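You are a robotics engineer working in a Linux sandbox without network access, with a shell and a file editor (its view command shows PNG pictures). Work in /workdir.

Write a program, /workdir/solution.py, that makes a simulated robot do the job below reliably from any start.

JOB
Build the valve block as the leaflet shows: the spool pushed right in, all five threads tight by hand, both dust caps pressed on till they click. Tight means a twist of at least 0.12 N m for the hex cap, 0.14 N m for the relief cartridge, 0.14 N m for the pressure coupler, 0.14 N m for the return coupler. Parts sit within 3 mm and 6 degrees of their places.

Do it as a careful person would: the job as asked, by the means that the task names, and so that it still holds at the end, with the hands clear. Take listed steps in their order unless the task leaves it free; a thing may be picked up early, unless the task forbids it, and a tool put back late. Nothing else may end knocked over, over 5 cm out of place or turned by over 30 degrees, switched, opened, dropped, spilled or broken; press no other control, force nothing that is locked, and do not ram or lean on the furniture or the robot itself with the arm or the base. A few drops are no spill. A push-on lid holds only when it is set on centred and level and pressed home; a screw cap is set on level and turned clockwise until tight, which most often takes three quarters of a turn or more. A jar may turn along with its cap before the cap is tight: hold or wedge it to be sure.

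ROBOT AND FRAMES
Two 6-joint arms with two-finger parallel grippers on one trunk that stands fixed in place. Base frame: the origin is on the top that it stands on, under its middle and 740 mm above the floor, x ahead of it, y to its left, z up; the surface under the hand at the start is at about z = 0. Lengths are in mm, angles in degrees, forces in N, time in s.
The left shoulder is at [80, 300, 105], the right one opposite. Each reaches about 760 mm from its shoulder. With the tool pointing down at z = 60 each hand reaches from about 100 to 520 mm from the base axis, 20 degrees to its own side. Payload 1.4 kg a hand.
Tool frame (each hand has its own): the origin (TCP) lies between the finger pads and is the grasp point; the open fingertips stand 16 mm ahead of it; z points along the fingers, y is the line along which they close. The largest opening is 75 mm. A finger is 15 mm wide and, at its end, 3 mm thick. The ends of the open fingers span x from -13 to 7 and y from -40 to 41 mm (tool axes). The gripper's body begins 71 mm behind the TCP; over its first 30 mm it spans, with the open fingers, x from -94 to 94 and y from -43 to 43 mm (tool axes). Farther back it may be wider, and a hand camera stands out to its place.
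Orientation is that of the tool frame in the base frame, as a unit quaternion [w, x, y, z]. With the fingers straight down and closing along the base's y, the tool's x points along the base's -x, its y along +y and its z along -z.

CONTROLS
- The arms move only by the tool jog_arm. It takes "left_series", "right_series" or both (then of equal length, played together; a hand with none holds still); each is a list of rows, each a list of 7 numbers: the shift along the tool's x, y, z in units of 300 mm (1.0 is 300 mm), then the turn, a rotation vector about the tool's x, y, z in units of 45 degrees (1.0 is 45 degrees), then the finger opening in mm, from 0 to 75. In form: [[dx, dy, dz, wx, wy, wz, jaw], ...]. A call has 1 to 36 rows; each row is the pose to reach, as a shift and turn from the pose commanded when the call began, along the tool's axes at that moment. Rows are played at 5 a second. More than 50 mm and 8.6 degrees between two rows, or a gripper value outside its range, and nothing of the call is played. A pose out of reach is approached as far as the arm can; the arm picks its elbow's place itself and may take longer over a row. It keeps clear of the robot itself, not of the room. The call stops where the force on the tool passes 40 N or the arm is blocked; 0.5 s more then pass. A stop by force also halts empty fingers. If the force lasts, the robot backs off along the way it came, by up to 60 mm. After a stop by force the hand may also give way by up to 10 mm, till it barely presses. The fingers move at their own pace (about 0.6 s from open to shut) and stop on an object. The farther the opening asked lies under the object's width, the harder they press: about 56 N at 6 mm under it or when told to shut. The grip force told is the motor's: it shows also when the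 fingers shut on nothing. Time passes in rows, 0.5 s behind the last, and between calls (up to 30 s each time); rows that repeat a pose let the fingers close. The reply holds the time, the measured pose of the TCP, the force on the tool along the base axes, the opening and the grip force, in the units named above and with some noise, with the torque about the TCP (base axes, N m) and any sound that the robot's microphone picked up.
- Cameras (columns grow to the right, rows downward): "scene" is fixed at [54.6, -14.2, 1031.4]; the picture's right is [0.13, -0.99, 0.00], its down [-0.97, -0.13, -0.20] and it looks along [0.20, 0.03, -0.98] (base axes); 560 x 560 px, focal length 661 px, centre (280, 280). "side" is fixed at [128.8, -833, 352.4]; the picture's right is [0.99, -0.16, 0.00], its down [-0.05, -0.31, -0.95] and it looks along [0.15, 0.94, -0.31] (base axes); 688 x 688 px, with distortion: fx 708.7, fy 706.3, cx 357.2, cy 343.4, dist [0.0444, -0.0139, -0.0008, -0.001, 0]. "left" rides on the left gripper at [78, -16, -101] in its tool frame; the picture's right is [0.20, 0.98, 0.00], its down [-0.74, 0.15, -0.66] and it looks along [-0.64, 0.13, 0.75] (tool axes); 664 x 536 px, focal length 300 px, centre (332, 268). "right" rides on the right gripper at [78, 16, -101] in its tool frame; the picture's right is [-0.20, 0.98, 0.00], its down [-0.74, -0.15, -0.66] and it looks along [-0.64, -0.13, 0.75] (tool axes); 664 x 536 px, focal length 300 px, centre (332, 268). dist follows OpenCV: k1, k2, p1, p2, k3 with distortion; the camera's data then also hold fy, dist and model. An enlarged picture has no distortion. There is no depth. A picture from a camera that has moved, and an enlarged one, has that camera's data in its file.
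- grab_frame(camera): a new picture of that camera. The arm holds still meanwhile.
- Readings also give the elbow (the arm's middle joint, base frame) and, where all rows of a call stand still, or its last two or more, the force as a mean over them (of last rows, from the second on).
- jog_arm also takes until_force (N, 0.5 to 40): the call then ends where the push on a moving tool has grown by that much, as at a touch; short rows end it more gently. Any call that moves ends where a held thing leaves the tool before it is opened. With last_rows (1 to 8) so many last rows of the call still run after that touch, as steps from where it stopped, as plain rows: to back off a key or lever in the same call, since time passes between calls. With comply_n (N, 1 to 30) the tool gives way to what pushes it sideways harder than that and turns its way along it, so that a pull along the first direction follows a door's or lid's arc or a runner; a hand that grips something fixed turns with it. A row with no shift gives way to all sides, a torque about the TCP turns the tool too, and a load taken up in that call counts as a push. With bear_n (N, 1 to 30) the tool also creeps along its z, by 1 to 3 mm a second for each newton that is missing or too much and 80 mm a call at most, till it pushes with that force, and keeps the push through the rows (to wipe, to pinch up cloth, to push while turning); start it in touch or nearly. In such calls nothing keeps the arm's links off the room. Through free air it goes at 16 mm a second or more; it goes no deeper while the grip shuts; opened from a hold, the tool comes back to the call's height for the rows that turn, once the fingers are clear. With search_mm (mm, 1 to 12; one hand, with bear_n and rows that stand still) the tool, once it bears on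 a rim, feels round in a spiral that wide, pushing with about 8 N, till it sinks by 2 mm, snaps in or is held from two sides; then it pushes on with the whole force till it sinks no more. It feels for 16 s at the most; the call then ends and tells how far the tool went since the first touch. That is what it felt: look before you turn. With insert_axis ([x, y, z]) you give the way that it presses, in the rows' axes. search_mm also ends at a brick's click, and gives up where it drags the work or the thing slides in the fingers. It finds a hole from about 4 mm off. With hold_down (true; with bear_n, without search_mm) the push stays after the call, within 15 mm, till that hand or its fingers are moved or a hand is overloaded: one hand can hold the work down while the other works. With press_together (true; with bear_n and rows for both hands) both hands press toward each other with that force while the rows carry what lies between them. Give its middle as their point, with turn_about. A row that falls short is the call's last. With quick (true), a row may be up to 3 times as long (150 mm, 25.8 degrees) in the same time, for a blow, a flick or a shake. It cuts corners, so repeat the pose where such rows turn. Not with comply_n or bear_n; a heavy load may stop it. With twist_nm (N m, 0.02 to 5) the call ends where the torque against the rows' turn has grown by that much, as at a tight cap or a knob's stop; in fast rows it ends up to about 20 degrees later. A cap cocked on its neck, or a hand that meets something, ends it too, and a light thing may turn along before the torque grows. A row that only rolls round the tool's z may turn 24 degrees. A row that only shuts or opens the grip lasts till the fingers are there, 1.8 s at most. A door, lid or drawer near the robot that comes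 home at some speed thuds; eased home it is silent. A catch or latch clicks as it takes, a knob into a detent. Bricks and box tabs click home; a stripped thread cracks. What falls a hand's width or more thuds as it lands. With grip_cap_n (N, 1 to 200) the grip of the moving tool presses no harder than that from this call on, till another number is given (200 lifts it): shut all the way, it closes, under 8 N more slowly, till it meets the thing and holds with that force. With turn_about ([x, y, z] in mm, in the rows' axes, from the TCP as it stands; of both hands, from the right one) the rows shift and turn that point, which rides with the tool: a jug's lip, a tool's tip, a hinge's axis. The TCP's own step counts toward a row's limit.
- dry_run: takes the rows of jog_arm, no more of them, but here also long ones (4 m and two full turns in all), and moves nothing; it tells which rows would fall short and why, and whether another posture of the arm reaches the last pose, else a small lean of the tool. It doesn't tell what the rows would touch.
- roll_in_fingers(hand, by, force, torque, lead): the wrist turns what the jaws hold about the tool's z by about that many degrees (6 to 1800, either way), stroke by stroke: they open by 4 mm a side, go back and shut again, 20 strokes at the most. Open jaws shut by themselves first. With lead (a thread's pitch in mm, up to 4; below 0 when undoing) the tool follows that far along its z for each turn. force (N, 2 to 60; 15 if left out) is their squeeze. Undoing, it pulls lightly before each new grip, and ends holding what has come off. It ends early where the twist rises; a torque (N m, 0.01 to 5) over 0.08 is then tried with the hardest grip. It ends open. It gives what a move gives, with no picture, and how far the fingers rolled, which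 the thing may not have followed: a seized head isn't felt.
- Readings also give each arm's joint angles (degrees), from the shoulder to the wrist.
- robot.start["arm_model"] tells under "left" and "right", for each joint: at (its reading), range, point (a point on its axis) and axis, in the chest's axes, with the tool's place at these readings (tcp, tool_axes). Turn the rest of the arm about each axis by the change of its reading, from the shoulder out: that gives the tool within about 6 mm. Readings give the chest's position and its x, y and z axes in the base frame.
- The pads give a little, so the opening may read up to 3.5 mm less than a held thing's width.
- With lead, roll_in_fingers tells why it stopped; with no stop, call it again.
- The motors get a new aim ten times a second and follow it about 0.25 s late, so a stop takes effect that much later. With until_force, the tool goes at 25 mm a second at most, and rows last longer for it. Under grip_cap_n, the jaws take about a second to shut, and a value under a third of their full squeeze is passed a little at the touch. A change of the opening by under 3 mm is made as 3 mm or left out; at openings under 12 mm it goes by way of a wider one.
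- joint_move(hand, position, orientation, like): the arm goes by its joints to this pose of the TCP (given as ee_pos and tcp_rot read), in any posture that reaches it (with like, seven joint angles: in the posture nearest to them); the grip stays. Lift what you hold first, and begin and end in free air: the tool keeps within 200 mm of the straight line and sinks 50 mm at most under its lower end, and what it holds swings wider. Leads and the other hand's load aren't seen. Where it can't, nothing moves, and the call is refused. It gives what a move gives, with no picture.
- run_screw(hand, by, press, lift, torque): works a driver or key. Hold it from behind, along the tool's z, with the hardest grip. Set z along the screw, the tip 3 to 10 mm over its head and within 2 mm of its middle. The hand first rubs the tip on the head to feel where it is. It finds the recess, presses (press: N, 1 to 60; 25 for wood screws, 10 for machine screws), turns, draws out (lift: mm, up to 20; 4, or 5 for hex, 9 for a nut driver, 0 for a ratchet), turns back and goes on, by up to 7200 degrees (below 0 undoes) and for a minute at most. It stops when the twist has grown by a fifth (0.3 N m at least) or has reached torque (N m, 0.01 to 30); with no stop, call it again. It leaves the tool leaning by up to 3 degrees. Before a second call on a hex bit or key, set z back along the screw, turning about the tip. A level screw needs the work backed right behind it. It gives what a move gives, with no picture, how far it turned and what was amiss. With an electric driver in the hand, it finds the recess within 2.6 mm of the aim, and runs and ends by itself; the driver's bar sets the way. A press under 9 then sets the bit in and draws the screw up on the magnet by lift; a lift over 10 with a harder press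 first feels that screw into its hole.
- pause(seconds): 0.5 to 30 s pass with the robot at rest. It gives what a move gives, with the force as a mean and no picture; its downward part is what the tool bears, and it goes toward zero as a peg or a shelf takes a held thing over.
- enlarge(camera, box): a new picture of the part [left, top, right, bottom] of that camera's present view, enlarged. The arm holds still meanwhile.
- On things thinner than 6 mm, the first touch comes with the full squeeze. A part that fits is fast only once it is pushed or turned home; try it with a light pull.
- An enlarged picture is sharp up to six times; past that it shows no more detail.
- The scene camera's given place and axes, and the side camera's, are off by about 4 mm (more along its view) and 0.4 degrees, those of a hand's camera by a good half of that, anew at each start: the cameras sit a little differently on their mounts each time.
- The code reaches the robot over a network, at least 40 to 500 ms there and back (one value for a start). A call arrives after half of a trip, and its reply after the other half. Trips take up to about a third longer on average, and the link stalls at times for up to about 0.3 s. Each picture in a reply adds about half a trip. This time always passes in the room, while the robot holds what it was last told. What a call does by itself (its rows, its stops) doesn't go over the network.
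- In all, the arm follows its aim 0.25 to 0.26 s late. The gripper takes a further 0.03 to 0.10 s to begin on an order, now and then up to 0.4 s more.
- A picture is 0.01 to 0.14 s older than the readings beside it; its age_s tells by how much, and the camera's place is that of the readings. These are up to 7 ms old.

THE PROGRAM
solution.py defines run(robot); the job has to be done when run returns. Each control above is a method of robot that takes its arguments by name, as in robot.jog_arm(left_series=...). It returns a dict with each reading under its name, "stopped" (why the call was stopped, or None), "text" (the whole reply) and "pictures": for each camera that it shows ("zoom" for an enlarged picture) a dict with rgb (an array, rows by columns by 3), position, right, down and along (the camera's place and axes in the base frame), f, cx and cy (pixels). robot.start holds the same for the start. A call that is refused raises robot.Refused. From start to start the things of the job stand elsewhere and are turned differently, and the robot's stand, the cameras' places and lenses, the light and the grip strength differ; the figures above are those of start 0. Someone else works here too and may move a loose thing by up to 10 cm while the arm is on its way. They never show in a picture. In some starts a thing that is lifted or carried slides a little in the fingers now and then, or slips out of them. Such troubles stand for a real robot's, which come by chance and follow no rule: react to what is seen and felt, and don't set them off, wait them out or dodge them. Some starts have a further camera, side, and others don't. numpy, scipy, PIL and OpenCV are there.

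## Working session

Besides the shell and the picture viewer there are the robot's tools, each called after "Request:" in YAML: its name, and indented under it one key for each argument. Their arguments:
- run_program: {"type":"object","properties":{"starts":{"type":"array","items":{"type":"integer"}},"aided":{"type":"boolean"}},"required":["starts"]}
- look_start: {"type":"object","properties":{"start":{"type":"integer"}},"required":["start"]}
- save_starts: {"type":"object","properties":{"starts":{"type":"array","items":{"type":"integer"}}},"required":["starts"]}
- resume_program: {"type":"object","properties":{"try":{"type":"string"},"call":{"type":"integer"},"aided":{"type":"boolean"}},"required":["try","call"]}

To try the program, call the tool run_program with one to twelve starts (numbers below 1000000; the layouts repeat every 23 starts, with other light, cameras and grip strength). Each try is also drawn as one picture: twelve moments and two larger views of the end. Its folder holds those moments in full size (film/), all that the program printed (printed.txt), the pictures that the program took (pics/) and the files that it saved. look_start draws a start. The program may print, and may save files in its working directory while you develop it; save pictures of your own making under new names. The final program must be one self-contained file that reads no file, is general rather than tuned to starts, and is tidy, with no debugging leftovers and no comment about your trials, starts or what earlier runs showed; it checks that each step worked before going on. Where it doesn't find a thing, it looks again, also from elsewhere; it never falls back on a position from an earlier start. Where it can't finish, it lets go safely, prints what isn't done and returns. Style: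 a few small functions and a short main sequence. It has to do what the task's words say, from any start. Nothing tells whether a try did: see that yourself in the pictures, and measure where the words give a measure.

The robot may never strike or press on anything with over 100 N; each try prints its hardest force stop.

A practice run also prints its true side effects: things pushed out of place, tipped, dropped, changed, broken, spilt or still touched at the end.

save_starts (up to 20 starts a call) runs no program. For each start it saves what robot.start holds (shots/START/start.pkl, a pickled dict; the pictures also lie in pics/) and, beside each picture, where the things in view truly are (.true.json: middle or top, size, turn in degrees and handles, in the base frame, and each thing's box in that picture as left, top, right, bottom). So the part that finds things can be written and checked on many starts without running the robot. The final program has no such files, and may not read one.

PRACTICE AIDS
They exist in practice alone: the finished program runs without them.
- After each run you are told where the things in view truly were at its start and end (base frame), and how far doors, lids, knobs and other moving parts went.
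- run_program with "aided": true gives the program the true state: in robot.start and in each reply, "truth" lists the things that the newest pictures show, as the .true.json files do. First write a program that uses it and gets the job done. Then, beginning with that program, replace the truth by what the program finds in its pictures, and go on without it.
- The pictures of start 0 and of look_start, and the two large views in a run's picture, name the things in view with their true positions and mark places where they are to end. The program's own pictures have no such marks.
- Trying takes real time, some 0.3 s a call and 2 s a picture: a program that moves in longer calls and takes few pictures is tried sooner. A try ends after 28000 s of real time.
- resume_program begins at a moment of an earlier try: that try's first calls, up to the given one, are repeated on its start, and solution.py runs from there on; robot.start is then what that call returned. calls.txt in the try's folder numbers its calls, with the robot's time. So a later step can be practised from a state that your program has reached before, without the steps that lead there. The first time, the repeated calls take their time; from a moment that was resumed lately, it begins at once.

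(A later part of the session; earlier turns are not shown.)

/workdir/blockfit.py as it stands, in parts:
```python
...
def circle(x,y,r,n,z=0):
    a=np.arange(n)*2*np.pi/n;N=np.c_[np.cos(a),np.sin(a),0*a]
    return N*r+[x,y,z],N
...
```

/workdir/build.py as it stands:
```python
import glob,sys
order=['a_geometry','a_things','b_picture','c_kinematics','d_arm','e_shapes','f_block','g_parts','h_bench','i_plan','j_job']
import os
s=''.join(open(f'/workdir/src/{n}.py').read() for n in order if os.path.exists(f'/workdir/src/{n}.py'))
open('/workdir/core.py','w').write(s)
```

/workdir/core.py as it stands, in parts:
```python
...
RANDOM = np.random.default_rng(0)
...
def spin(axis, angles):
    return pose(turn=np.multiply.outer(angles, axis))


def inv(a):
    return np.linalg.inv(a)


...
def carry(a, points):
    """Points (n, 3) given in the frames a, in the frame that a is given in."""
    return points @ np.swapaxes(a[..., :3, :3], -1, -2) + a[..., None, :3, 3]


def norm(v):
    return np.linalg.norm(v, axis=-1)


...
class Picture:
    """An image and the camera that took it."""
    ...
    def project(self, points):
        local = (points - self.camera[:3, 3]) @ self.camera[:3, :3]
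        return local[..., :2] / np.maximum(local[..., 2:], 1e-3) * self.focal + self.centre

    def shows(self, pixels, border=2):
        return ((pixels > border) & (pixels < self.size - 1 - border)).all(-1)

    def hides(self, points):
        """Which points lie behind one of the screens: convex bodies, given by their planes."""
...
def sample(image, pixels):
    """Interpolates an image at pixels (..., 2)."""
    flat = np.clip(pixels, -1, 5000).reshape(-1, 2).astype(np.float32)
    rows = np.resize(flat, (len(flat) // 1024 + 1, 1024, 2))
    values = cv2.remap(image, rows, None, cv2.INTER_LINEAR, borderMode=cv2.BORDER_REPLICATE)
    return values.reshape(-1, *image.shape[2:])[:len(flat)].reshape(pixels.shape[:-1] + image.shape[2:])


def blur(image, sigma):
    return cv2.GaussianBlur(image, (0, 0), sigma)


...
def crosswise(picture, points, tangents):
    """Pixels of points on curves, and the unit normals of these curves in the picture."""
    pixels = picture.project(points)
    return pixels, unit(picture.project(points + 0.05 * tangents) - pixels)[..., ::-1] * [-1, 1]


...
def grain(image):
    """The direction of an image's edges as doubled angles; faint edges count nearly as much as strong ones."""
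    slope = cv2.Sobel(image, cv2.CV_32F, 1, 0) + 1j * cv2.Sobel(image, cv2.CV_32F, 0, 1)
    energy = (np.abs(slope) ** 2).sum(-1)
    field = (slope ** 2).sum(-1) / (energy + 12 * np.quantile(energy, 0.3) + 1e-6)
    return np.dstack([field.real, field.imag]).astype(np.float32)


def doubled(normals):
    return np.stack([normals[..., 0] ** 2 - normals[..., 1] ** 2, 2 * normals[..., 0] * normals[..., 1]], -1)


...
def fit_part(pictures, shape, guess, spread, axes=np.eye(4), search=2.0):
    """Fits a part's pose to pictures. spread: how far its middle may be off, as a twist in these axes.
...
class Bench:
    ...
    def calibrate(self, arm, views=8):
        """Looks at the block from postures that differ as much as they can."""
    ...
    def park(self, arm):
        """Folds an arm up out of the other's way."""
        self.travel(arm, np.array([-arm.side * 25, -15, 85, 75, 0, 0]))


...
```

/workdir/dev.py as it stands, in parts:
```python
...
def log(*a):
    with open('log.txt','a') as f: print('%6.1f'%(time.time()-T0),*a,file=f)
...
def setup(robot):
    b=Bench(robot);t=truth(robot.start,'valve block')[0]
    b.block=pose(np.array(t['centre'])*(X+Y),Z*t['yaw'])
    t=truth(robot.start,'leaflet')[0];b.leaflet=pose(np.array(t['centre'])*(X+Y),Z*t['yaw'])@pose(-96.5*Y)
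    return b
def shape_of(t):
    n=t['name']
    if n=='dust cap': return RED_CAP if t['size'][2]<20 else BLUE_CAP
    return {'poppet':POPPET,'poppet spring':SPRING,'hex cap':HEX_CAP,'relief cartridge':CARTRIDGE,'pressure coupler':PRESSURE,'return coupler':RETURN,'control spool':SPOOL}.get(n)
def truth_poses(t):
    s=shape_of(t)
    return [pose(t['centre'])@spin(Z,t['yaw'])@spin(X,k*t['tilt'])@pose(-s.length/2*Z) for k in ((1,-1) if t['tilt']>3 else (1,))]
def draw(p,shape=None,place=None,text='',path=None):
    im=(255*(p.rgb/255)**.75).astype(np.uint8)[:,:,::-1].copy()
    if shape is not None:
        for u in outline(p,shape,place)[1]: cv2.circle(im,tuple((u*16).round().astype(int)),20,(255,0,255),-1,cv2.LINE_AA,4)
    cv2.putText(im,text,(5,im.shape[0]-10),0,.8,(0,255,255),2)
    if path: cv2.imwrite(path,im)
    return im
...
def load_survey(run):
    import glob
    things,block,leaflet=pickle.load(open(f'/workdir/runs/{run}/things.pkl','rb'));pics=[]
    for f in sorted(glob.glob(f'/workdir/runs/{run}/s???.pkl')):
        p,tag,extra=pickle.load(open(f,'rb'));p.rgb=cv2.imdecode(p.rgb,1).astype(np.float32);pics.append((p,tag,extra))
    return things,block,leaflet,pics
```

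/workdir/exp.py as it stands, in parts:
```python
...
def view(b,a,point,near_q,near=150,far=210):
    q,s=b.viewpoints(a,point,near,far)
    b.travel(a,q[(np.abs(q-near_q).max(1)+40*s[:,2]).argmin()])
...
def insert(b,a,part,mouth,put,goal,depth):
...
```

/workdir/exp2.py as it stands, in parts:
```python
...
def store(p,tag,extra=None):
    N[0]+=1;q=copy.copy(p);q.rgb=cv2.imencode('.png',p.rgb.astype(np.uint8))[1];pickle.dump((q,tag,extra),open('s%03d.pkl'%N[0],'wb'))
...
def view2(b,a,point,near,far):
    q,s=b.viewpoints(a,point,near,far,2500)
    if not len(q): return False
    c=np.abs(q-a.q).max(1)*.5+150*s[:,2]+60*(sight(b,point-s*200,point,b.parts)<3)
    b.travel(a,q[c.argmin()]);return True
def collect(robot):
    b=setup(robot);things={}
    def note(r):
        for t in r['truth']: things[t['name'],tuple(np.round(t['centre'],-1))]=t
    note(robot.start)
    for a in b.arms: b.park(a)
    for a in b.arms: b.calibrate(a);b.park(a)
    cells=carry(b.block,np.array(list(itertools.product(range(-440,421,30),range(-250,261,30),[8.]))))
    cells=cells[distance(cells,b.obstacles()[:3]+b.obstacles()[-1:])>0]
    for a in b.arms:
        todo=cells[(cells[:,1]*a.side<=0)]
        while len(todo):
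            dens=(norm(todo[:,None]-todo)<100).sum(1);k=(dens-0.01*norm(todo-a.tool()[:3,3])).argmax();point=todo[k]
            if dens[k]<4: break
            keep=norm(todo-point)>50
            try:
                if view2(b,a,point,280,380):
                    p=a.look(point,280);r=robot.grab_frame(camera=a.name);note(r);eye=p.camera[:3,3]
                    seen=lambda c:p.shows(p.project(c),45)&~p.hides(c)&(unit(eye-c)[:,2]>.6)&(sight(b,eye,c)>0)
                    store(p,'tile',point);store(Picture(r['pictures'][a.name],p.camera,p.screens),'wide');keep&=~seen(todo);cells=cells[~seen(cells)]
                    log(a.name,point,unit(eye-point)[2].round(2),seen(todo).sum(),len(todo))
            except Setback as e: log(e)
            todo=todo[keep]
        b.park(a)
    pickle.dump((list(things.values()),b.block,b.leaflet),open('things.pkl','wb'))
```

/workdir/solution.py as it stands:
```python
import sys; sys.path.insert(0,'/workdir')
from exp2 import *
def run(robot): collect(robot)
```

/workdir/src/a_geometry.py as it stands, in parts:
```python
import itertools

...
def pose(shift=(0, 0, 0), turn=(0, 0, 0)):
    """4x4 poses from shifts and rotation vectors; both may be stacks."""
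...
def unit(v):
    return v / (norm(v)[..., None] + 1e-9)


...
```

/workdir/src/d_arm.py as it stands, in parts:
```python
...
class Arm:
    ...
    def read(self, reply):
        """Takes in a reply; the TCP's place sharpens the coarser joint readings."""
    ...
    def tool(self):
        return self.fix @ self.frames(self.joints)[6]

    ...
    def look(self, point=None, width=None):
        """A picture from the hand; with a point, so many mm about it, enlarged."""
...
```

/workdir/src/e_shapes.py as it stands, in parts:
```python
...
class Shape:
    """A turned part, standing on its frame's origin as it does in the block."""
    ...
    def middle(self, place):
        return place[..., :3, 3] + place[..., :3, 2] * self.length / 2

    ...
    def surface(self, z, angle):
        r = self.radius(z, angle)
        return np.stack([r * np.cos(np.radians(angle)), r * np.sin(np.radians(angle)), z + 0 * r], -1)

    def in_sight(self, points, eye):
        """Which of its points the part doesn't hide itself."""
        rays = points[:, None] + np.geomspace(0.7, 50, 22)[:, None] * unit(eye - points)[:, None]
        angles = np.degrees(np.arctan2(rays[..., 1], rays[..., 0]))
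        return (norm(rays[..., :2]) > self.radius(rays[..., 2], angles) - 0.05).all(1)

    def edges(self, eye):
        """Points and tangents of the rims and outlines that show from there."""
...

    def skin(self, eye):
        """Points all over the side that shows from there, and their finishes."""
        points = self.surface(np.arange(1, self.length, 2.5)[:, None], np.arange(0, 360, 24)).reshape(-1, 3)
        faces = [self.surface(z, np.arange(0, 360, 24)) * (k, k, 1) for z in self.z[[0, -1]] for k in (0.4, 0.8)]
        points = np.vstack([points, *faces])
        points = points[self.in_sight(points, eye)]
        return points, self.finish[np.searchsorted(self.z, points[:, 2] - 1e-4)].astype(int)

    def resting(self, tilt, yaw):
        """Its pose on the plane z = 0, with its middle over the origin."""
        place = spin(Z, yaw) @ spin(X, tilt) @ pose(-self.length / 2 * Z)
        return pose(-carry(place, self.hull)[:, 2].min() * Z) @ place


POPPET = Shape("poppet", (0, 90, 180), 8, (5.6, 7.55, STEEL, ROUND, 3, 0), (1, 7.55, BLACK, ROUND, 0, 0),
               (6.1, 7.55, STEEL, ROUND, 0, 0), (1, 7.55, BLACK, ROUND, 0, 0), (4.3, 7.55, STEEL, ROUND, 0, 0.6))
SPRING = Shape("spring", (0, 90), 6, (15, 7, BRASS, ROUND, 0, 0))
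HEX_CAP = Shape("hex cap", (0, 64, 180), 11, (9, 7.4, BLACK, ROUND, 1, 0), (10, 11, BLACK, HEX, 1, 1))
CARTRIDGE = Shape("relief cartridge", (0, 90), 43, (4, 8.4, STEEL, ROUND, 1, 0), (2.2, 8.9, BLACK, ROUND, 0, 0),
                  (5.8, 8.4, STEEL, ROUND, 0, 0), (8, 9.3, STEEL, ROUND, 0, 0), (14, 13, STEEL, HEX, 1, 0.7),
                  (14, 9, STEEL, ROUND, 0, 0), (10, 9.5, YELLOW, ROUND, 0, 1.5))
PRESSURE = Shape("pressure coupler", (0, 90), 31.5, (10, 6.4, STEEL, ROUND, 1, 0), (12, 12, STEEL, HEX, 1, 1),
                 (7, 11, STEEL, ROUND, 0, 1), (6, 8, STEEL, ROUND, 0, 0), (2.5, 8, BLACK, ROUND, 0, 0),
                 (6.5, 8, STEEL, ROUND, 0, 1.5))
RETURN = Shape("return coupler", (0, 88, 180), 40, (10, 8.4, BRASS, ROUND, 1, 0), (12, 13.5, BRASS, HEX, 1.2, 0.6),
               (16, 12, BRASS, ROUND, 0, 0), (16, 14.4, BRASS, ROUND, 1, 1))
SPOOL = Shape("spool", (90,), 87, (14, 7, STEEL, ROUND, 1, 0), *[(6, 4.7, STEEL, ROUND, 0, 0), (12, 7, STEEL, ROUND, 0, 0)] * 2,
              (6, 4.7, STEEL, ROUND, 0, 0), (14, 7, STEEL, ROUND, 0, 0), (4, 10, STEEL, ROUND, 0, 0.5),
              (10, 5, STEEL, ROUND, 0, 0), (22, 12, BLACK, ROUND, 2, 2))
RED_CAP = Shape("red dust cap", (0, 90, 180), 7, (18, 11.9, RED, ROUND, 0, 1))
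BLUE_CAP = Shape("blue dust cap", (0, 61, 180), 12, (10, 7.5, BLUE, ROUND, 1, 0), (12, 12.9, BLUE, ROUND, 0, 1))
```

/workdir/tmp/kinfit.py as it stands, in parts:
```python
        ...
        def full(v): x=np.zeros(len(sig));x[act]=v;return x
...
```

View /workdir/tmp/o.png

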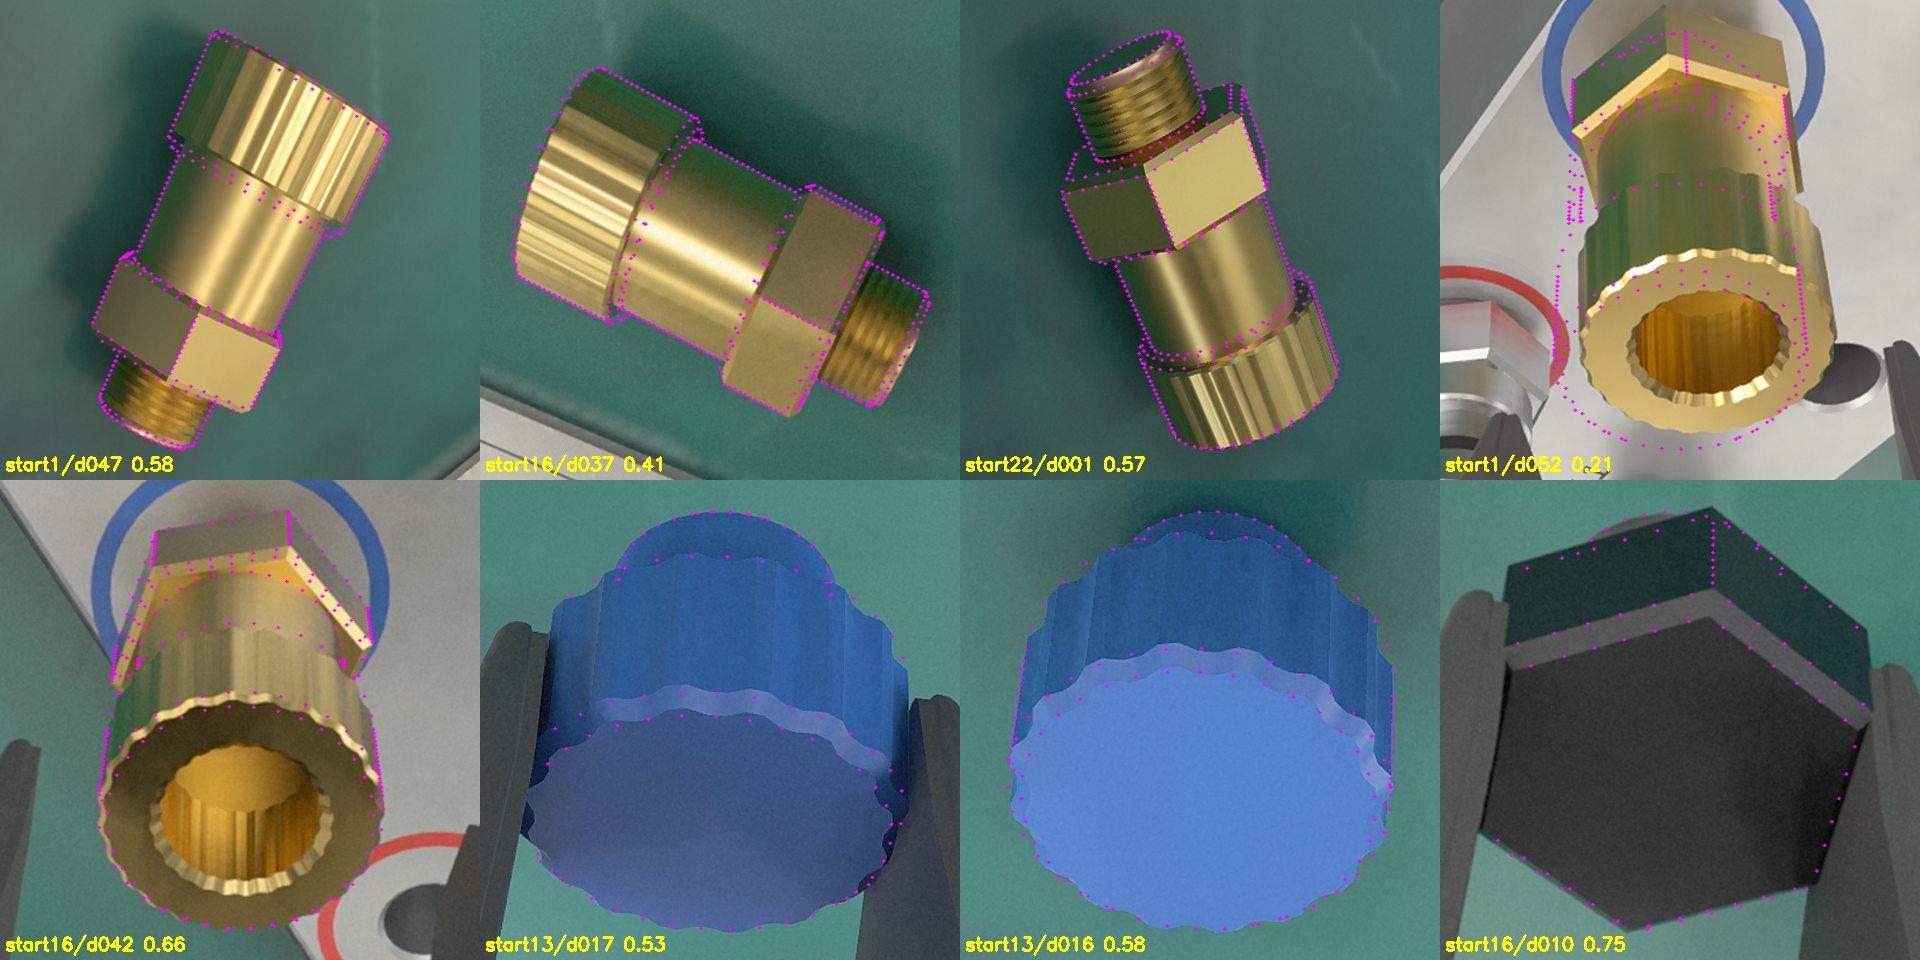

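```bash
cd /workdir; sed -i 's/(16, 12, BRASS, ROUND, 0, 0), (16, 14.4, BRASS, ROUND, 1, 1))/(17, 12, BRASS, ROUND, 0, 0), (15, 14.4, BRASS, ROUND, 0.6, 0.6))/' src/e_shapes.py; python3 build.py; cat > tmp/w5.py <<'E'
import sys,glob; sys.path.insert(0,'/workdir')
from dev import *
S={k:[] for k in range(7)};fits={}
for run in sorted(glob.glob('runs/013_*')):
    run=run[5:];things,block,leaflet,pics=load_survey(run)
    for i,t in enumerate(things):
        s=shape_of(t)
        if not s: continue
        views=[p for p,tag,_ in pics if tag=='tile' and p.shows(p.project(np.array(t['centre'])),40) and not p.hides(np.array([t['centre']]))[0]]
        if not views: print(run,t['name'],'unseen');continue
        res=[(fit_part([p],s,g@spin(Z,r),(3,3,1,2,2,8),search=3),p) for p in views for g in truth_poses(t) for r in ((0,30) if s.form.max() else (0,))]
        (f,met),p=max(res,key=lambda r:r[0][1]);fits[run,i]=f
        print(run[9:],s.name[:6],t['tilt'],round(met,2),(s.middle(f)-t['centre']).round(0).astype(int).tolist(),end='|') if met<.45 or norm(s.middle(f)-t['centre'])>3 else 0
        pts,fin=s.skin((inv(f)@p.camera)[:3,3]);rgb=sample(blur(p.rgb,1),p.project(carry(f,pts)));mat=np.median(p.rgb[::4,::4].reshape(-1,3),0)
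        if met>.35:
            for k in set(fin): S[k].append(rgb[fin==k])
        S[6].append(blur(p.rgb,1)[::20,::20].reshape(-1,3))
pickle.dump(fits,open('tmp/fits.pkl','wb'))
im=np.full((900,1200,3),255,np.uint8);cols=[(128,128,128),(0,0,0),(0,140,200),(0,230,230),(0,0,255),(255,0,0),(120,200,120)]
for k in (6,2,3,4,5,0,1):
    v=np.log(np.vstack(S[k])+10);v=v[RANDOM.permutation(len(v))[:2500]];print(k,np.quantile(np.c_[v[:,0]-v[:,1],v[:,2]-v[:,1],v.mean(1)],(.1,.5,.9),0).T.round(2).tolist())
    for c in v: cv2.circle(im,(int(550+350*(c[0]-c[1])),int(280-350*(c[2]-c[1]))),1,cols[k],-1)
cv2.line(im,(550,0),(550,900),(0,0,0));cv2.line(im,(0,280),(1200,280),(0,0,0))
cv2.imwrite('tmp/o.png',im)
E
time python3 tmp/w5.py
```

```text
10 poppet 90 0.31 [0, -1, 0]|013_start10 poppet spring unseen
10 spool 90 0.3 [0, 0, 0]|10 pressu 90 0.36 [-1, 2, 0]|013_start10 return coupler unseen
013_start10 dust cap unseen
16 spring 0 0.34 [0, 0, 0]|16 pressu 90 0.42 [-1, 0, 0]|16 red du 0 0.92 [-3, 2, 0]|20 poppet 90 0.41 [0, -1, 0]|21 spring 32 0.44 [0, 0, 0]|21 spool 90 0.25 [-1, 1, 0]|013_start21 dust cap unseen
3 spring 90 0.26 [0, 0, 0]|3 spool 90 0.21 [-1, -1, 0]|4 spool 90 0.4 [0, 0, 0]|4 hex ca 64 0.24 [-1, 0, 0]|4 pressu 90 0.41 [0, 0, 0]|013_start4 dust cap unseen
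6 pressu 90 0.39 [-1, 1, 0]|6 return 88 0.24 [-1, -1, 0]|6 [[-0.65, -0.41, -0.0], [-0.13, -0.07, 0.05], [4.16, 4.61, 5.05]]
2 [[-0.36, 0.04, 0.16], [-0.61, -0.44, -0.23], [3.83, 4.51, 4.99]]
3 [[0.03, 0.15, 0.2], [-1.49, -1.04, -0.57], [4.24, 4.7, 5.03]]
4 [[0.34, 0.95, 1.14], [-0.15, -0.1, -0.04], [4.14, 4.58, 4.85]]
5 [[-0.74, -0.51, -0.36], [0.26, 0.48, 0.55], [4.18, 4.58, 4.87]]
0 [[-0.7, -0.15, 0.01], [-0.11, -0.03, 0.11], [3.89, 4.53, 5.32]]
1 [[-0.6, -0.16, 0.01], [-0.1, -0.02, 0.08], [3.71, 4.21, 4.64]]
real	0m30.423s
user	0m29.765s
sys	0m0.732s
```

View /workdir/tmp/o.png

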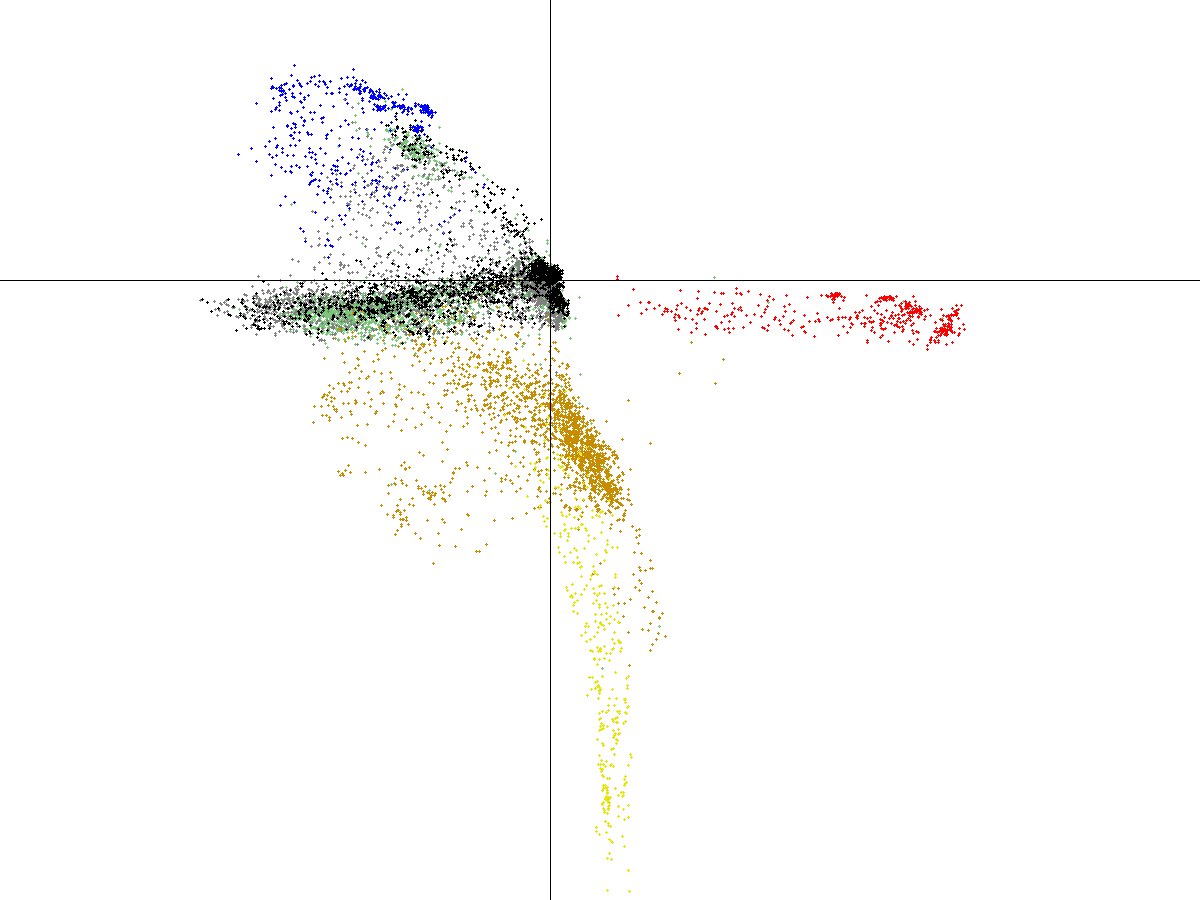

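```bash
cd /workdir; python3 - <<'E'
import re
s=open('src/e_shapes.py').read()
old=s[s.index('    def skin(self, eye):'):s.index('    def resting(self')]
new='''    def skin(self, eye):
        """Points all over what shows from there, their finishes, and their shares of the view."""
        angles = np.arange(0, 360, 30)
        side = self.surface(np.arange(1.2, self.length, 2.5)[:, None], angles).reshape(-1, 3)
        ends = np.vstack([self.surface(z, angles) * (k, k, 1) for z in self.z[[0, -1]] for k in (0.5, 0.85)])
        areas = np.vstack([side * (2.5, 2.5, 0), np.outer(np.sign(ends[:, 2] - 1) * (self.r[-1] / 2) ** 2, Z)])
        points = np.vstack([side, ends])
        shares = np.maximum(areas @ unit(eye), 0) * self.in_sight(points, eye)
        points, shares = points[shares > 0], shares[shares > 0]
        return points, self.finish[np.searchsorted(self.z, points[:, 2] - 1e-4)].astype(int), shares / shares.sum()

    @functools.cache
    def aspect(self, *direction):
        """Edges and skin from afar, kept for each direction."""
        eye = 250 * unit(np.array(direction)) + self.length / 2 * Z
        return *(v[::2] for v in self.edges(eye)), *self.skin(eye)

'''
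s=s.replace(old,new)
s=s.replace('Shape("relief cartridge", (0, 90)','Shape("relief cartridge", (90,)').replace('Shape("pressure coupler", (0, 90)','Shape("pressure coupler", (90,)').replace('(0, 88, 180)','(90,)')
open('src/e_shapes.py','w').write(s)
s=open('src/a_geometry.py').read().replace('import itertools','import functools\nimport itertools');open('src/a_geometry.py','w').write(s)
E
cat > tmp/rec.py <<'E'
import sys,glob; sys.path.insert(0,'/workdir')
from dev import *
KINDS=[POPPET,SPRING,HEX_CAP,CARTRIDGE,SPOOL,PRESSURE,RETURN,RED_CAP,BLUE_CAP]
def tints(rgb, usual):
    red, green, blue = np.moveaxis(np.log(rgb + 10), -1, 0)
    u, v = red - green, blue - green
    grey = np.exp(-(u / 0.35) ** 2 - (v / 0.2) ** 2)
    dark = np.clip(1 - 3 * (green - np.log(usual + 10)), 0, 1)
    return np.clip(np.stack([grey, grey * dark, -5 * v - 0.75, -2.5 * v - 1, 3 * u - 0.6, 5 * v - 0.5], -1), 0, 1)

def overhead(picture, point, span, cell):
    axis = np.arange(-span, span + 0.1, cell)
    eye = picture.camera[:3, 3]
    grid = point + axis[None, :, None] * X - axis[:, None, None] * Y
    fine = picture.focal[0] * cell / norm(eye - point)
    middle = len(axis) / 2 - (point - eye)[:2] * (1, -1) / cell
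    data = {"rgb": sample(blur(picture.rgb, max(0.45 * fine,.5)), picture.project(grid)), "f": (eye - point)[2] / cell, "cx": middle[0], "cy": middle[1]}
    return Picture(data, pose(eye, X * 180))

CELL=1.5;STEP=12
def search(picture, shapes, point, reach, floor=0):
    n=int(reach/CELL)
    plan=overhead(picture,point*(X+Y)+(floor+10)*Z,(n+50)*CELL,CELL/2)
    maps=np.dstack([blur(grain(np.sqrt(plan.rgb)),.9),tints(plan.rgb,np.median(picture.rgb[::8,::8,1]))]).astype(np.float32)[::2,::2]
    win=np.lib.stride_tricks.sliding_window_view(np.moveaxis(maps,-1,0).copy(),(2*n+1,2*n+1),(1,2))
    out=[]
    for s in shapes:
        for tilt in s.rests:
            for yaw in range(0,360 if tilt%180 else 60 if s.flats else 1,STEP):
                place=pose(point*(X+Y)+floor*Z)@s.resting(tilt,yaw)
                e=unit((picture.camera[:3,3]-s.middle(place))@place[:3,:3])
                pts,tan,skin,fin,share=s.aspect(*(e*8).round())
                px,ac=crosswise(plan,carry(place,pts),tan@place[:3,:3].T)
                c,r=(np.clip(px/2,n,len(maps)-n-1).round().astype(int)-n).T
                edge=np.tensordot(doubled(ac).T.astype(np.float32),win[:2,r,c],2)/len(r)
                c,r=(np.clip(plan.project(carry(place,skin))/2,n,len(maps)-n-1).round().astype(int)-n).T
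                col=np.tensordot(share.astype(np.float32),win[fin+2,r,c],1)
                sc=edge*col;i,j=np.unravel_index(sc.argmax(),sc.shape)
                out.append((sc[i,j],edge[i,j],col[i,j],s,tilt,pose(((j-n)*CELL,(n-i)*CELL,0))@place))
    return sorted(out,key=lambda o:-o[0])
E
python3 build.py; cat > tmp/w6.py <<'E'
from rec import *
fits=pickle.load(open('tmp/fits.pkl','rb'))
for run in sorted(glob.glob('runs/013_*')):
    run=run[5:];things,block,leaflet,pics=load_survey(run);print();print(run,end=': ')
    for i,t in enumerate(things):
        s=shape_of(t)
        if not s: continue
        c=np.array(t['centre'],float)
        views=[p for p,tag,_ in pics if tag=='tile' and p.shows(p.project(c),60) and not p.hides(c[None])[0]]
        if not views: continue
        p=max(views,key=lambda p:unit(p.camera[:3,3]-c)[2]);floor=11 if s is SPOOL else 8.5 if c[2]>17 else 0
        r=search(p,KINDS,c+RANDOM.uniform(-10,10,3),15,floor);g=[x for x in r if x[3] is s][0];o=[x for x in r if x[3] is not s][0]
        ang=np.degrees(np.arccos(np.clip(g[5][:3,2]@fits[run,i][:3,2],-1,1)))
        print('%s %d %d'%(s.name[:3],100*g[1],100*g[2]),'!a%d'%ang if ang>15 else '','!d%d'%norm(s.middle(g[5])-c) if norm(s.middle(g[5])-c)>4 else '','(%s %d %d)'%(o[3].name[:3],100*o[1],100*o[2]) if o[0]>.7*g[0] else '',end='|',sep='')
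E
time PYTHONPATH=tmp python3 tmp/w6.py
```

```text
Traceback (most recent call last):
  File "/workdir/tmp/w6.py", line 1, in <module>
    from rec import *
  File "/workdir/tmp/rec.py", line 2, in <module>
    from dev import *
  File "/workdir/dev.py", line 2, in <module>
    from core import *
  File "/workdir/core.py", line 4, in <module>
    import cv2
ModuleNotFoundError: No module named 'cv2'

real	0m0.079s
user	0m0.066s
sys	0m0.012s
```

```bash
cd /workdir; time python3 tmp/w6.py
```

```text
013_start10: pop 40 78!a90|pop 62 69|spr 77 84|spo 19 61(rel 17 59)|hex 67 80|hex 56 84(pop 38 93)|rel 41 72(pop 30 74)|pre 25 73(pop 38 93)|blu 67 99|
013_start16: pop 55 60|spr 74 82|pop 52 44|spr 72 79|spo 40 69(blu 36 90)|hex 58 79|hex 56 80|rel 21 72(pop 35 79)|pre 33 72(pop 29 75)|ret 33 95(spr 61 98)|red 87 95!a178|blu 74 98|
013_start20: pop 69 55!d4|spr 54 59!a88|pop 54 49!a90!d8|spr 81 75|spo 29 78(blu 36 67)|hex 67 85|hex 76 85|rel 34 71(pop 36 91)|pre 30 64(pop 37 96)|ret 44 77(spr 54 76)|red 67 69!a179|blu 59 99|
013_start21: pop 50 78!a179|spr 63 68|pop 61 59|spr 61 84!a32!d4(pop 45 92)|spo 22 77!d6(hex 28 47)|hex 66 93|hex 76 87|rel 37 86(spr 46 77)|pre 39 72(pop 26 89)|ret 42 80(spr 60 85)|red 89 98!a179|
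013_start23: pop 63 60|spr 78 89|pop 38 87!a90!d15(hex 27 89)|spr 53 90!a177|spo 28 76(blu 33 88)|hex 71 75|hex 66 78|rel 36 76(spr 66 100)|pre 30 57(pop 36 72)|ret 43 80(spr 52 97)|red 88 95!a179|blu 76 98|
013_start3: pop 56 70|spr 73 72|pop 37 99!d22|spr 44 94!a90|spo 13 91(blu 33 85)|hex 66 75|hex 60 97|rel 36 73(pop 26 88)|pre 33 62(pop 36 76)|ret 48 93(spr 55 99)|red 87 99!a179|blu 64 99|
013_start4: pop 44 33!a179|spr 65 87|pop 67 66|spr 67 87|spo 19 78(blu 37 64)|hex 55 92(pop 39 96)|hex 43 57!a115(pop 47 87)|rel 35 73(pop 47 83)|pre 26 61(pop 42 77)|ret 32 83(spr 57 93)|blu 63 99|
013_start6: pop 66 55|spr 79 88|pop 61 59|spr 72 89|spo 29 75(blu 39 70)|hex 63 88|hex 74 74|rel 32 67(pop 51 66)|pre 26 63!d4(pop 41 73)|ret 43 88(spr 57 95)|red 84 96!a178|blu 69 98|/workdir/core.py:469: RuntimeWarning: divide by zero encountered in divide
  touch = np.arccos(np.minimum(self.radius(z[~hexagon], 30) / norm(eye[:2]), 1))[:, None] * [-1, 1]

real	0m23.908s
user	0m23.488s
sys	0m0.492s
```

```bash
cd /workdir; cat >> exp2.py <<'E'
def collect2(robot):
    b=setup(robot);things=list(robot.start['truth'])
    for a in b.arms: b.park(a)
    for a in b.arms: b.calibrate(a);b.park(a)
    odd=[dict(name='none',centre=carry(b.block,np.array([c]))[0]) for c in ((-195,-20,18),(-305,25,16),(-27,-28,60),(92,60,8),(200,50,18))]
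    for a in b.arms:
        for i,t in enumerate(things+odd):
            c=np.array(t['centre'],float)
            if c[1]*a.side>0 or not (shape_of(t) or t['name']=='none'): continue
            for near,far,off in ((170,240,0),(280,380,90))[:1+(t['name']!='none')]:
                try:
                    aim=c+off*carry(spin(Z,RANDOM.uniform(0,360)),X[None])[0]
                    if view2(b,a,aim,near,far): store(a.look(c,120 if shape_of(t) is SPOOL else 90),i,c);log(t['name'],unit(a.tool()[:3,3]-c)[2])
                    else: log(t['name'],'no view')
                except Setback as e: log(e)
        b.park(a)
    pickle.dump((things+odd,b.block,b.leaflet),open('things.pkl','wb'))
E
sed -i 's/collect(robot)/collect2(robot)/' solution.py
```

```text
(no output)
```

Request:
run_program:
  starts: [49,50,56,66,67,64]
  aided: true

```text
start 49: the program ran to its end; ended at 126 s after 92 calls; force stops 0; side effects: none; picture: runs/014_start49/film.png
truly, at the start (base frame, mm): poppet middle [157.0, 141.0, 9.0], turned 149.0 degrees; poppet spring middle [378.0, 108.0, 8.0], turned 127.0 degrees; poppet middle [222.0, -75.0, 9.0], turned 118.0 degrees; poppet spring middle [277.0, -73.0, 7.0], turned 169.0 degrees; control spool middle [225.0, -218.0, 23.0], turned 180.0 degrees; hex cap middle [376.0, 282.0, 10.0], turned 86.0 degrees; hex cap middle [375.0, 152.0, 10.0], turned -173.0 degrees; relief cartridge middle [127.0, 1.0, 13.0], turned -80.0 degrees; pressure coupler middle [276.0, -212.0, 12.0], turned -24.0 degrees; return coupler middle [412.0, -93.0, 14.0], turned 21.0 degrees; dust cap middle [204.0, 335.0, 9.0], turned 66.0 degrees; dust cap middle [145.0, 280.0, 11.0], turned -72.0 degrees; leaflet middle [590.0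, 79.0, 133.0], turned -87.0 degrees; valve block middle [275.0, 30.0, 34.0], turned -90.0 degrees; seal box middle [703.0, 445.0, 30.0], turned -100.0 degrees; carton middle [695.0, -480.0, 55.0], turned -89.0 degrees
truly, at the end (base frame, mm): poppet middle [157.0, 141.0, 9.0], turned 149.0 degrees; poppet spring middle [378.0, 108.0, 8.0], turned 127.0 degrees; poppet middle [222.0, -75.0, 9.0], turned 118.0 degrees; poppet spring middle [277.0, -73.0, 7.0], turned 169.0 degrees; control spool middle [225.0, -218.0, 23.0], turned 180.0 degrees; hex cap middle [376.0, 282.0, 10.0], turned 86.0 degrees; hex cap middle [375.0, 152.0, 10.0], turned -173.0 degrees; relief cartridge middle [127.0, 1.0, 13.0], turned -80.0 degrees; pressure coupler middle [276.0, -212.0, 12.0], turned -24.0 degrees; return coupler middle [412.0, -93.0, 14.0], turned 21.0 degrees; dust cap middle [204.0, 335.0, 9.0], turned 66.0 degrees; dust cap middle [145.0, 280.0, 11.0], turned -72.0 degrees

start 50: the program ran to its end; ended at 165 s after 96 calls; force stops 0; side effects: none; picture: runs/014_start50/film.png
truly, at the start (base frame, mm): poppet middle [109.0, 18.0, 9.0], turned 98.0 degrees; poppet spring middle [318.0, 344.0, 8.0], turned -175.0 degrees; poppet middle [348.0, 196.0, 9.0], turned -160.0 degrees; poppet spring middle [320.0, 247.0, 8.0], turned 33.0 degrees; control spool middle [175.0, -168.0, 23.0], turned 180.0 degrees; hex cap middle [403.0, 277.0, 10.0], turned 36.0 degrees; hex cap middle [222.0, 203.0, 11.0], turned -140.0 degrees; relief cartridge middle [341.0, -49.0, 13.0], turned -173.0 degrees; pressure coupler middle [348.0, 60.0, 12.0], turned 144.0 degrees; return coupler middle [181.0, -68.0, 14.0], turned 41.0 degrees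; dust cap middle [164.0, 406.0, 9.0], turned -114.0 degrees; dust cap middle [208.0, 477.0, 11.0], turned 46.0 degrees; leaflet middle [494.0, 29.0, 133.0], turned -89.0 degrees; carton middle [645.0, -430.0, 55.0], turned -89.0 degrees; valve block middle [225.0, 80.0, 34.0], turned -90.0 degrees; seal box middle [653.0, 495.0, 30.0], turned -100.0 degrees
truly, at the end (base frame, mm): poppet middle [109.0, 18.0, 9.0], turned 98.0 degrees; poppet spring middle [318.0, 344.0, 8.0], turned -175.0 degrees; poppet middle [348.0, 196.0, 9.0], turned -160.0 degrees; poppet spring middle [320.0, 247.0, 8.0], turned 33.0 degrees; control spool middle [175.0, -168.0, 23.0], turned 180.0 degrees; hex cap middle [403.0, 277.0, 10.0], turned 36.0 degrees; hex cap middle [222.0, 203.0, 11.0], turned -140.0 degrees; relief cartridge middle [341.0, -49.0, 13.0], turned -173.0 degrees; pressure coupler middle [348.0, 60.0, 12.0], turned 144.0 degrees; return coupler middle [181.0, -68.0, 14.0], turned 41.0 degrees; dust cap middle [164.0, 406.0, 9.0], turned -114.0 degrees; dust cap middle [208.0, 477.0, 11.0], turned 46.0 degrees; carton middle [645.0, -430.0, 55.0], turned -89.0 degrees; valve block middle [225.0, 80.0, 34.0], turned -90.0 degrees; seal box middle [653.0, 495.0, 30.0], turned -100.0 degrees

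start 56: the program ran to its end; ended at 144 s after 92 calls; force stops 0; side effects: none; picture: runs/014_start56/film.png
truly, at the start (base frame, mm): poppet middle [282.0, 148.0, 7.0], turned -146.0 degrees; poppet spring middle [145.0, 286.0, 8.0], turned 23.0 degrees; poppet middle [263.0, 387.0, 9.0], turned 28.0 degrees; poppet spring middle [392.0, 231.0, 8.0], turned 9.0 degrees; control spool middle [225.0, -218.0, 23.0], turned 180.0 degrees; hex cap middle [325.0, 252.0, 18.0], turned -90.0 degrees; hex cap middle [388.0, 129.0, 10.0], turned 75.0 degrees; relief cartridge middle [155.0, -123.0, 13.0], turned 97.0 degrees; pressure coupler middle [439.0, -213.0, 12.0], turned -36.0 degrees; return coupler middle [178.0, -370.0, 14.0], turned -20.0 degrees; dust cap middle [154.0, 327.0, 9.0], turned -135.0 degrees; dust cap middle [359.0, 294.0, 11.0], turned 175.0 degrees; leaflet middle [550.0, 99.0, 133.0], turned -80.0 degrees; valve block middle [275.0, 30.0, 34.0], turned -90.0 degrees; seal box middle [703.0, 445.0, 30.0], turned -100.0 degrees; carton middle [695.0, -480.0, 55.0], turned -89.0 degrees
truly, at the end (base frame, mm): poppet middle [282.0, 148.0, 7.0], turned -146.0 degrees; poppet spring middle [145.0, 286.0, 8.0], turned 23.0 degrees; poppet middle [263.0, 387.0, 9.0], turned 28.0 degrees; poppet spring middle [392.0, 231.0, 8.0], turned 9.0 degrees; control spool middle [225.0, -218.0, 23.0], turned 180.0 degrees; hex cap middle [325.0, 252.0, 18.0], turned -90.0 degrees; hex cap middle [388.0, 129.0, 10.0], turned 75.0 degrees; relief cartridge middle [155.0, -123.0, 13.0], turned 97.0 degrees; pressure coupler middle [439.0, -213.0, 12.0], turned -36.0 degrees; return coupler middle [178.0, -370.0, 14.0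], turned -20.0 degrees; dust cap middle [154.0, 327.0, 9.0], turned -135.0 degrees; dust cap middle [359.0, 294.0, 11.0], turned 175.0 degrees; leaflet middle [550.0, 99.0, 133.0], turned -80.0 degrees

start 66: the program ran to its end; ended at 132 s after 92 calls; force stops 0; side effects: none; picture: runs/014_start66/film.png
truly, at the start (base frame, mm): poppet middle [166.0, 503.0, 9.0], turned 133.0 degrees; poppet spring middle [192.0, 157.0, 7.0], turned -100.0 degrees; poppet middle [237.0, 248.0, 7.0], turned 2.0 degrees; poppet spring middle [390.0, 118.0, 8.0], turned -150.0 degrees; control spool middle [225.0, -118.0, 23.0], turned 180.0 degrees; hex cap middle [404.0, 279.0, 10.0], turned -102.0 degrees; hex cap middle [421.0, 200.0, 10.0], turned 156.0 degrees; relief cartridge middle [394.0, 25.0, 13.0], turned 64.0 degrees; pressure coupler middle [268.0, -89.0, 12.0], turned -95.0 degrees; return coupler middle [65.0, -105.0, 14.0], turned 51.0 degrees; dust cap middle [142.0, 292.0, 9.0], turned -18.0 degrees; dust cap middle [258.0, 405.0, 12.0], turned 75.0 degrees; valve block middle [275.0, 130.0, 34.0], turned -90.0 degrees; leaflet middle [583.0, 158.0, 133.0], turned -86.0 degrees; carton middle [695.0, -380.0, 55.0], turned -89.0 degrees; seal box middle [703.0, 545.0, 30.0], turned -100.0 degrees
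truly, at the end (base frame, mm): poppet middle [166.0, 503.0, 9.0], turned 133.0 degrees; poppet spring middle [192.0, 157.0, 7.0], turned -100.0 degrees; poppet middle [237.0, 248.0, 7.0], turned 2.0 degrees; poppet spring middle [390.0, 118.0, 8.0], turned -150.0 degrees; control spool middle [225.0, -118.0, 23.0], turned 180.0 degrees; hex cap middle [404.0, 279.0, 10.0], turned -102.0 degrees; hex cap middle [421.0, 200.0, 10.0], turned 156.0 degrees; relief cartridge middle [394.0, 25.0, 13.0], turned 64.0 degrees; pressure coupler middle [268.0, -89.0, 12.0], turned -95.0 degrees; return coupler middle [65.0, -105.0, 14.0], turned 51.0 degrees; dust cap middle [142.0, 292.0, 9.0], turned -18.0 degrees; dust cap middle [258.0, 405.0, 12.0], turned 75.0 degrees; valve block middle [275.0, 130.0, 34.0], turned -90.0 degrees; leaflet middle [583.0, 158.0, 133.0], turned -86.0 degrees

start 67: the program ran to its end; ended at 143 s after 94 calls; force stops 0; side effects: none; picture: runs/014_start67/film.png
truly, at the start (base frame, mm): poppet middle [318.0, 135.0, 9.0], turned 96.0 degrees; poppet spring middle [279.0, 255.0, 8.0], turned -109.0 degrees; poppet middle [235.0, 98.0, 9.0], turned -171.0 degrees; poppet spring middle [300.0, -106.0, 10.0], turned 149.0 degrees; control spool middle [175.0, -268.0, 23.0], turned 180.0 degrees; hex cap middle [390.0, 225.0, 10.0], turned -2.0 degrees; hex cap middle [336.0, 60.0, 10.0], turned 58.0 degrees; relief cartridge middle [177.0, 90.0, 13.0], turned 132.0 degrees; pressure coupler middle [347.0, -9.0, 12.0], turned 98.0 degrees; return coupler middle [57.0, -136.0, 14.0], turned 44.0 degrees; dust cap middle [41.0, 178.0, 9.0], turned -59.0 degrees; dust cap middle [132.0, 351.0, 11.0], turned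 157.0 degrees; leaflet middle [530.0, -76.0, 133.0], turned -96.0 degrees; seal box middle [653.0, 395.0, 30.0], turned -100.0 degrees; valve block middle [225.0, -20.0, 34.0], turned -90.0 degrees; carton middle [645.0, -530.0, 55.0], turned -89.0 degrees
truly, at the end (base frame, mm): poppet middle [318.0, 135.0, 9.0], turned 96.0 degrees; poppet spring middle [279.0, 255.0, 8.0], turned -109.0 degrees; poppet middle [235.0, 98.0, 9.0], turned -171.0 degrees; poppet spring middle [300.0, -106.0, 10.0], turned 149.0 degrees; control spool middle [175.0, -268.0, 23.0], turned 180.0 degrees; hex cap middle [390.0, 225.0, 10.0], turned -2.0 degrees; hex cap middle [336.0, 60.0, 10.0], turned 58.0 degrees; relief cartridge middle [177.0, 90.0, 13.0], turned 132.0 degrees; pressure coupler middle [347.0, -9.0, 12.0], turned 98.0 degrees; return coupler middle [57.0, -136.0, 14.0], turned 44.0 degrees; dust cap middle [41.0, 178.0, 9.0], turned -59.0 degrees; dust cap middle [132.0, 351.0, 11.0], turned 157.0 degrees; carton middle [645.0, -530.0, 55.0], turned -89.0 degrees; seal box middle [653.0, 395.0, 30.0], turned -100.0 degrees; seal box middle [645.0, 530.0, 30.0], turned -94.0 degrees

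start 64: the program ran to its end; ended at 144 s after 90 calls; force stops 0; side effects: none; picture: runs/014_start64/film.png
truly, at the start (base frame, mm): poppet middle [303.0, -36.0, 9.0], turned -109.0 degrees; poppet spring middle [201.0, -108.0, 8.0], turned 87.0 degrees; poppet middle [149.0, -338.0, 9.0], turned 81.0 degrees; poppet spring middle [175.0, -225.0, 8.0], turned 158.0 degrees; control spool middle [225.0, -418.0, 23.0], turned 180.0 degrees; hex cap middle [415.0, 97.0, 10.0], turned 8.0 degrees; hex cap middle [405.0, -3.0, 10.0], turned -132.0 degrees; relief cartridge middle [133.0, -93.0, 13.0], turned -9.0 degrees; pressure coupler middle [528.0, -466.0, 12.0], turned 45.0 degrees; return coupler middle [400.0, -195.0, 14.0], turned 76.0 degrees; dust cap middle [68.0, 119.0, 9.0], turned 75.0 degrees; dust cap middle [318.0, 237.0, 11.0], turned 137.0 degrees; valve block middle [275.0, -170.0, 34.0], turned -90.0 degrees; leaflet middle [578.0, -162.0, 133.0], turned -84.0 degrees; seal box middle [695.0, 380.0, 30.0], turned -94.0 degrees; seal box middle [703.0, 245.0, 30.0], turned -100.0 degrees
truly, at the end (base frame, mm): poppet middle [303.0, -36.0, 9.0], turned -109.0 degrees; poppet spring middle [201.0, -108.0, 8.0], turned 87.0 degrees; poppet middle [149.0, -338.0, 9.0], turned 81.0 degrees; poppet spring middle [175.0, -225.0, 8.0], turned 158.0 degrees; control spool middle [225.0, -418.0, 23.0], turned 180.0 degrees; hex cap middle [415.0, 97.0, 10.0], turned 8.0 degrees; hex cap middle [405.0, -3.0, 10.0], turned -132.0 degrees; relief cartridge middle [133.0, -93.0, 13.0], turned -9.0 degrees; pressure coupler middle [528.0, -466.0, 12.0], turned 45.0 degrees; return coupler middle [400.0, -195.0, 14.0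], turned 76.0 degrees; dust cap middle [68.0, 119.0, 9.0], turned 75.0 degrees; dust cap middle [318.0, 237.0, 11.0], turned 137.0 degrees; valve block middle [275.0, -170.0, 34.0], turned -90.0 degrees; leaflet middle [578.0, -162.0, 133.0], turned -84.0 degrees
```

```bash
cd /workdir; grep -c "no view" runs/014*/log.txt | tr '\n' ' '; grep -h "free way" runs/014*/log.txt | head -3; cat > tmp/w7.py <<'E'
from rec import *
ims=[]
for run in sorted(glob.glob('runs/014_*')):
    things,block,leaflet,pics=load_survey(run[5:])
    for p,i,c in pics:
        t=things[i];s=shape_of(t)
        if s and (s in (POPPET,SPRING,HEX_CAP,BLUE_CAP) and t['tilt']>3 or s in (SPOOL,) and run[-2:] in('49','56','64') or s is PRESSURE and run[-2:] in('49','56','64')):
            u=p.project(c);h=np.ptp(p.project(c+np.eye(3)[:2]*1),axis=0);k=150/(s.length*.75*p.focal[0]/((c-p.camera[:3,3])@p.camera[:3,2])+25)
            im=cv2.warpAffine(draw(p),np.array([[k,0,150-k*u[0]],[0,k,150-k*u[1]]]),(300,300),flags=cv2.INTER_CUBIC);cv2.putText(im,run[-2:]+' %d'%t['tilt'],(5,290),0,.6,(0,255,255),2);ims.append(im)
ims+=[ims[0]*0]*(-len(ims)%6)
cv2.imwrite('tmp/o.png',np.vstack([np.hstack(ims[i:i+6]) for i in range(0,len(ims),6)]))
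E
python3 tmp/w7.py
```

```text
runs/014_start49/log.txt:3 runs/014_start50/log.txt:1 runs/014_start56/log.txt:3 runs/014_start64/log.txt:4 runs/014_start66/log.txt:3 runs/014_start67/log.txt:2 
```

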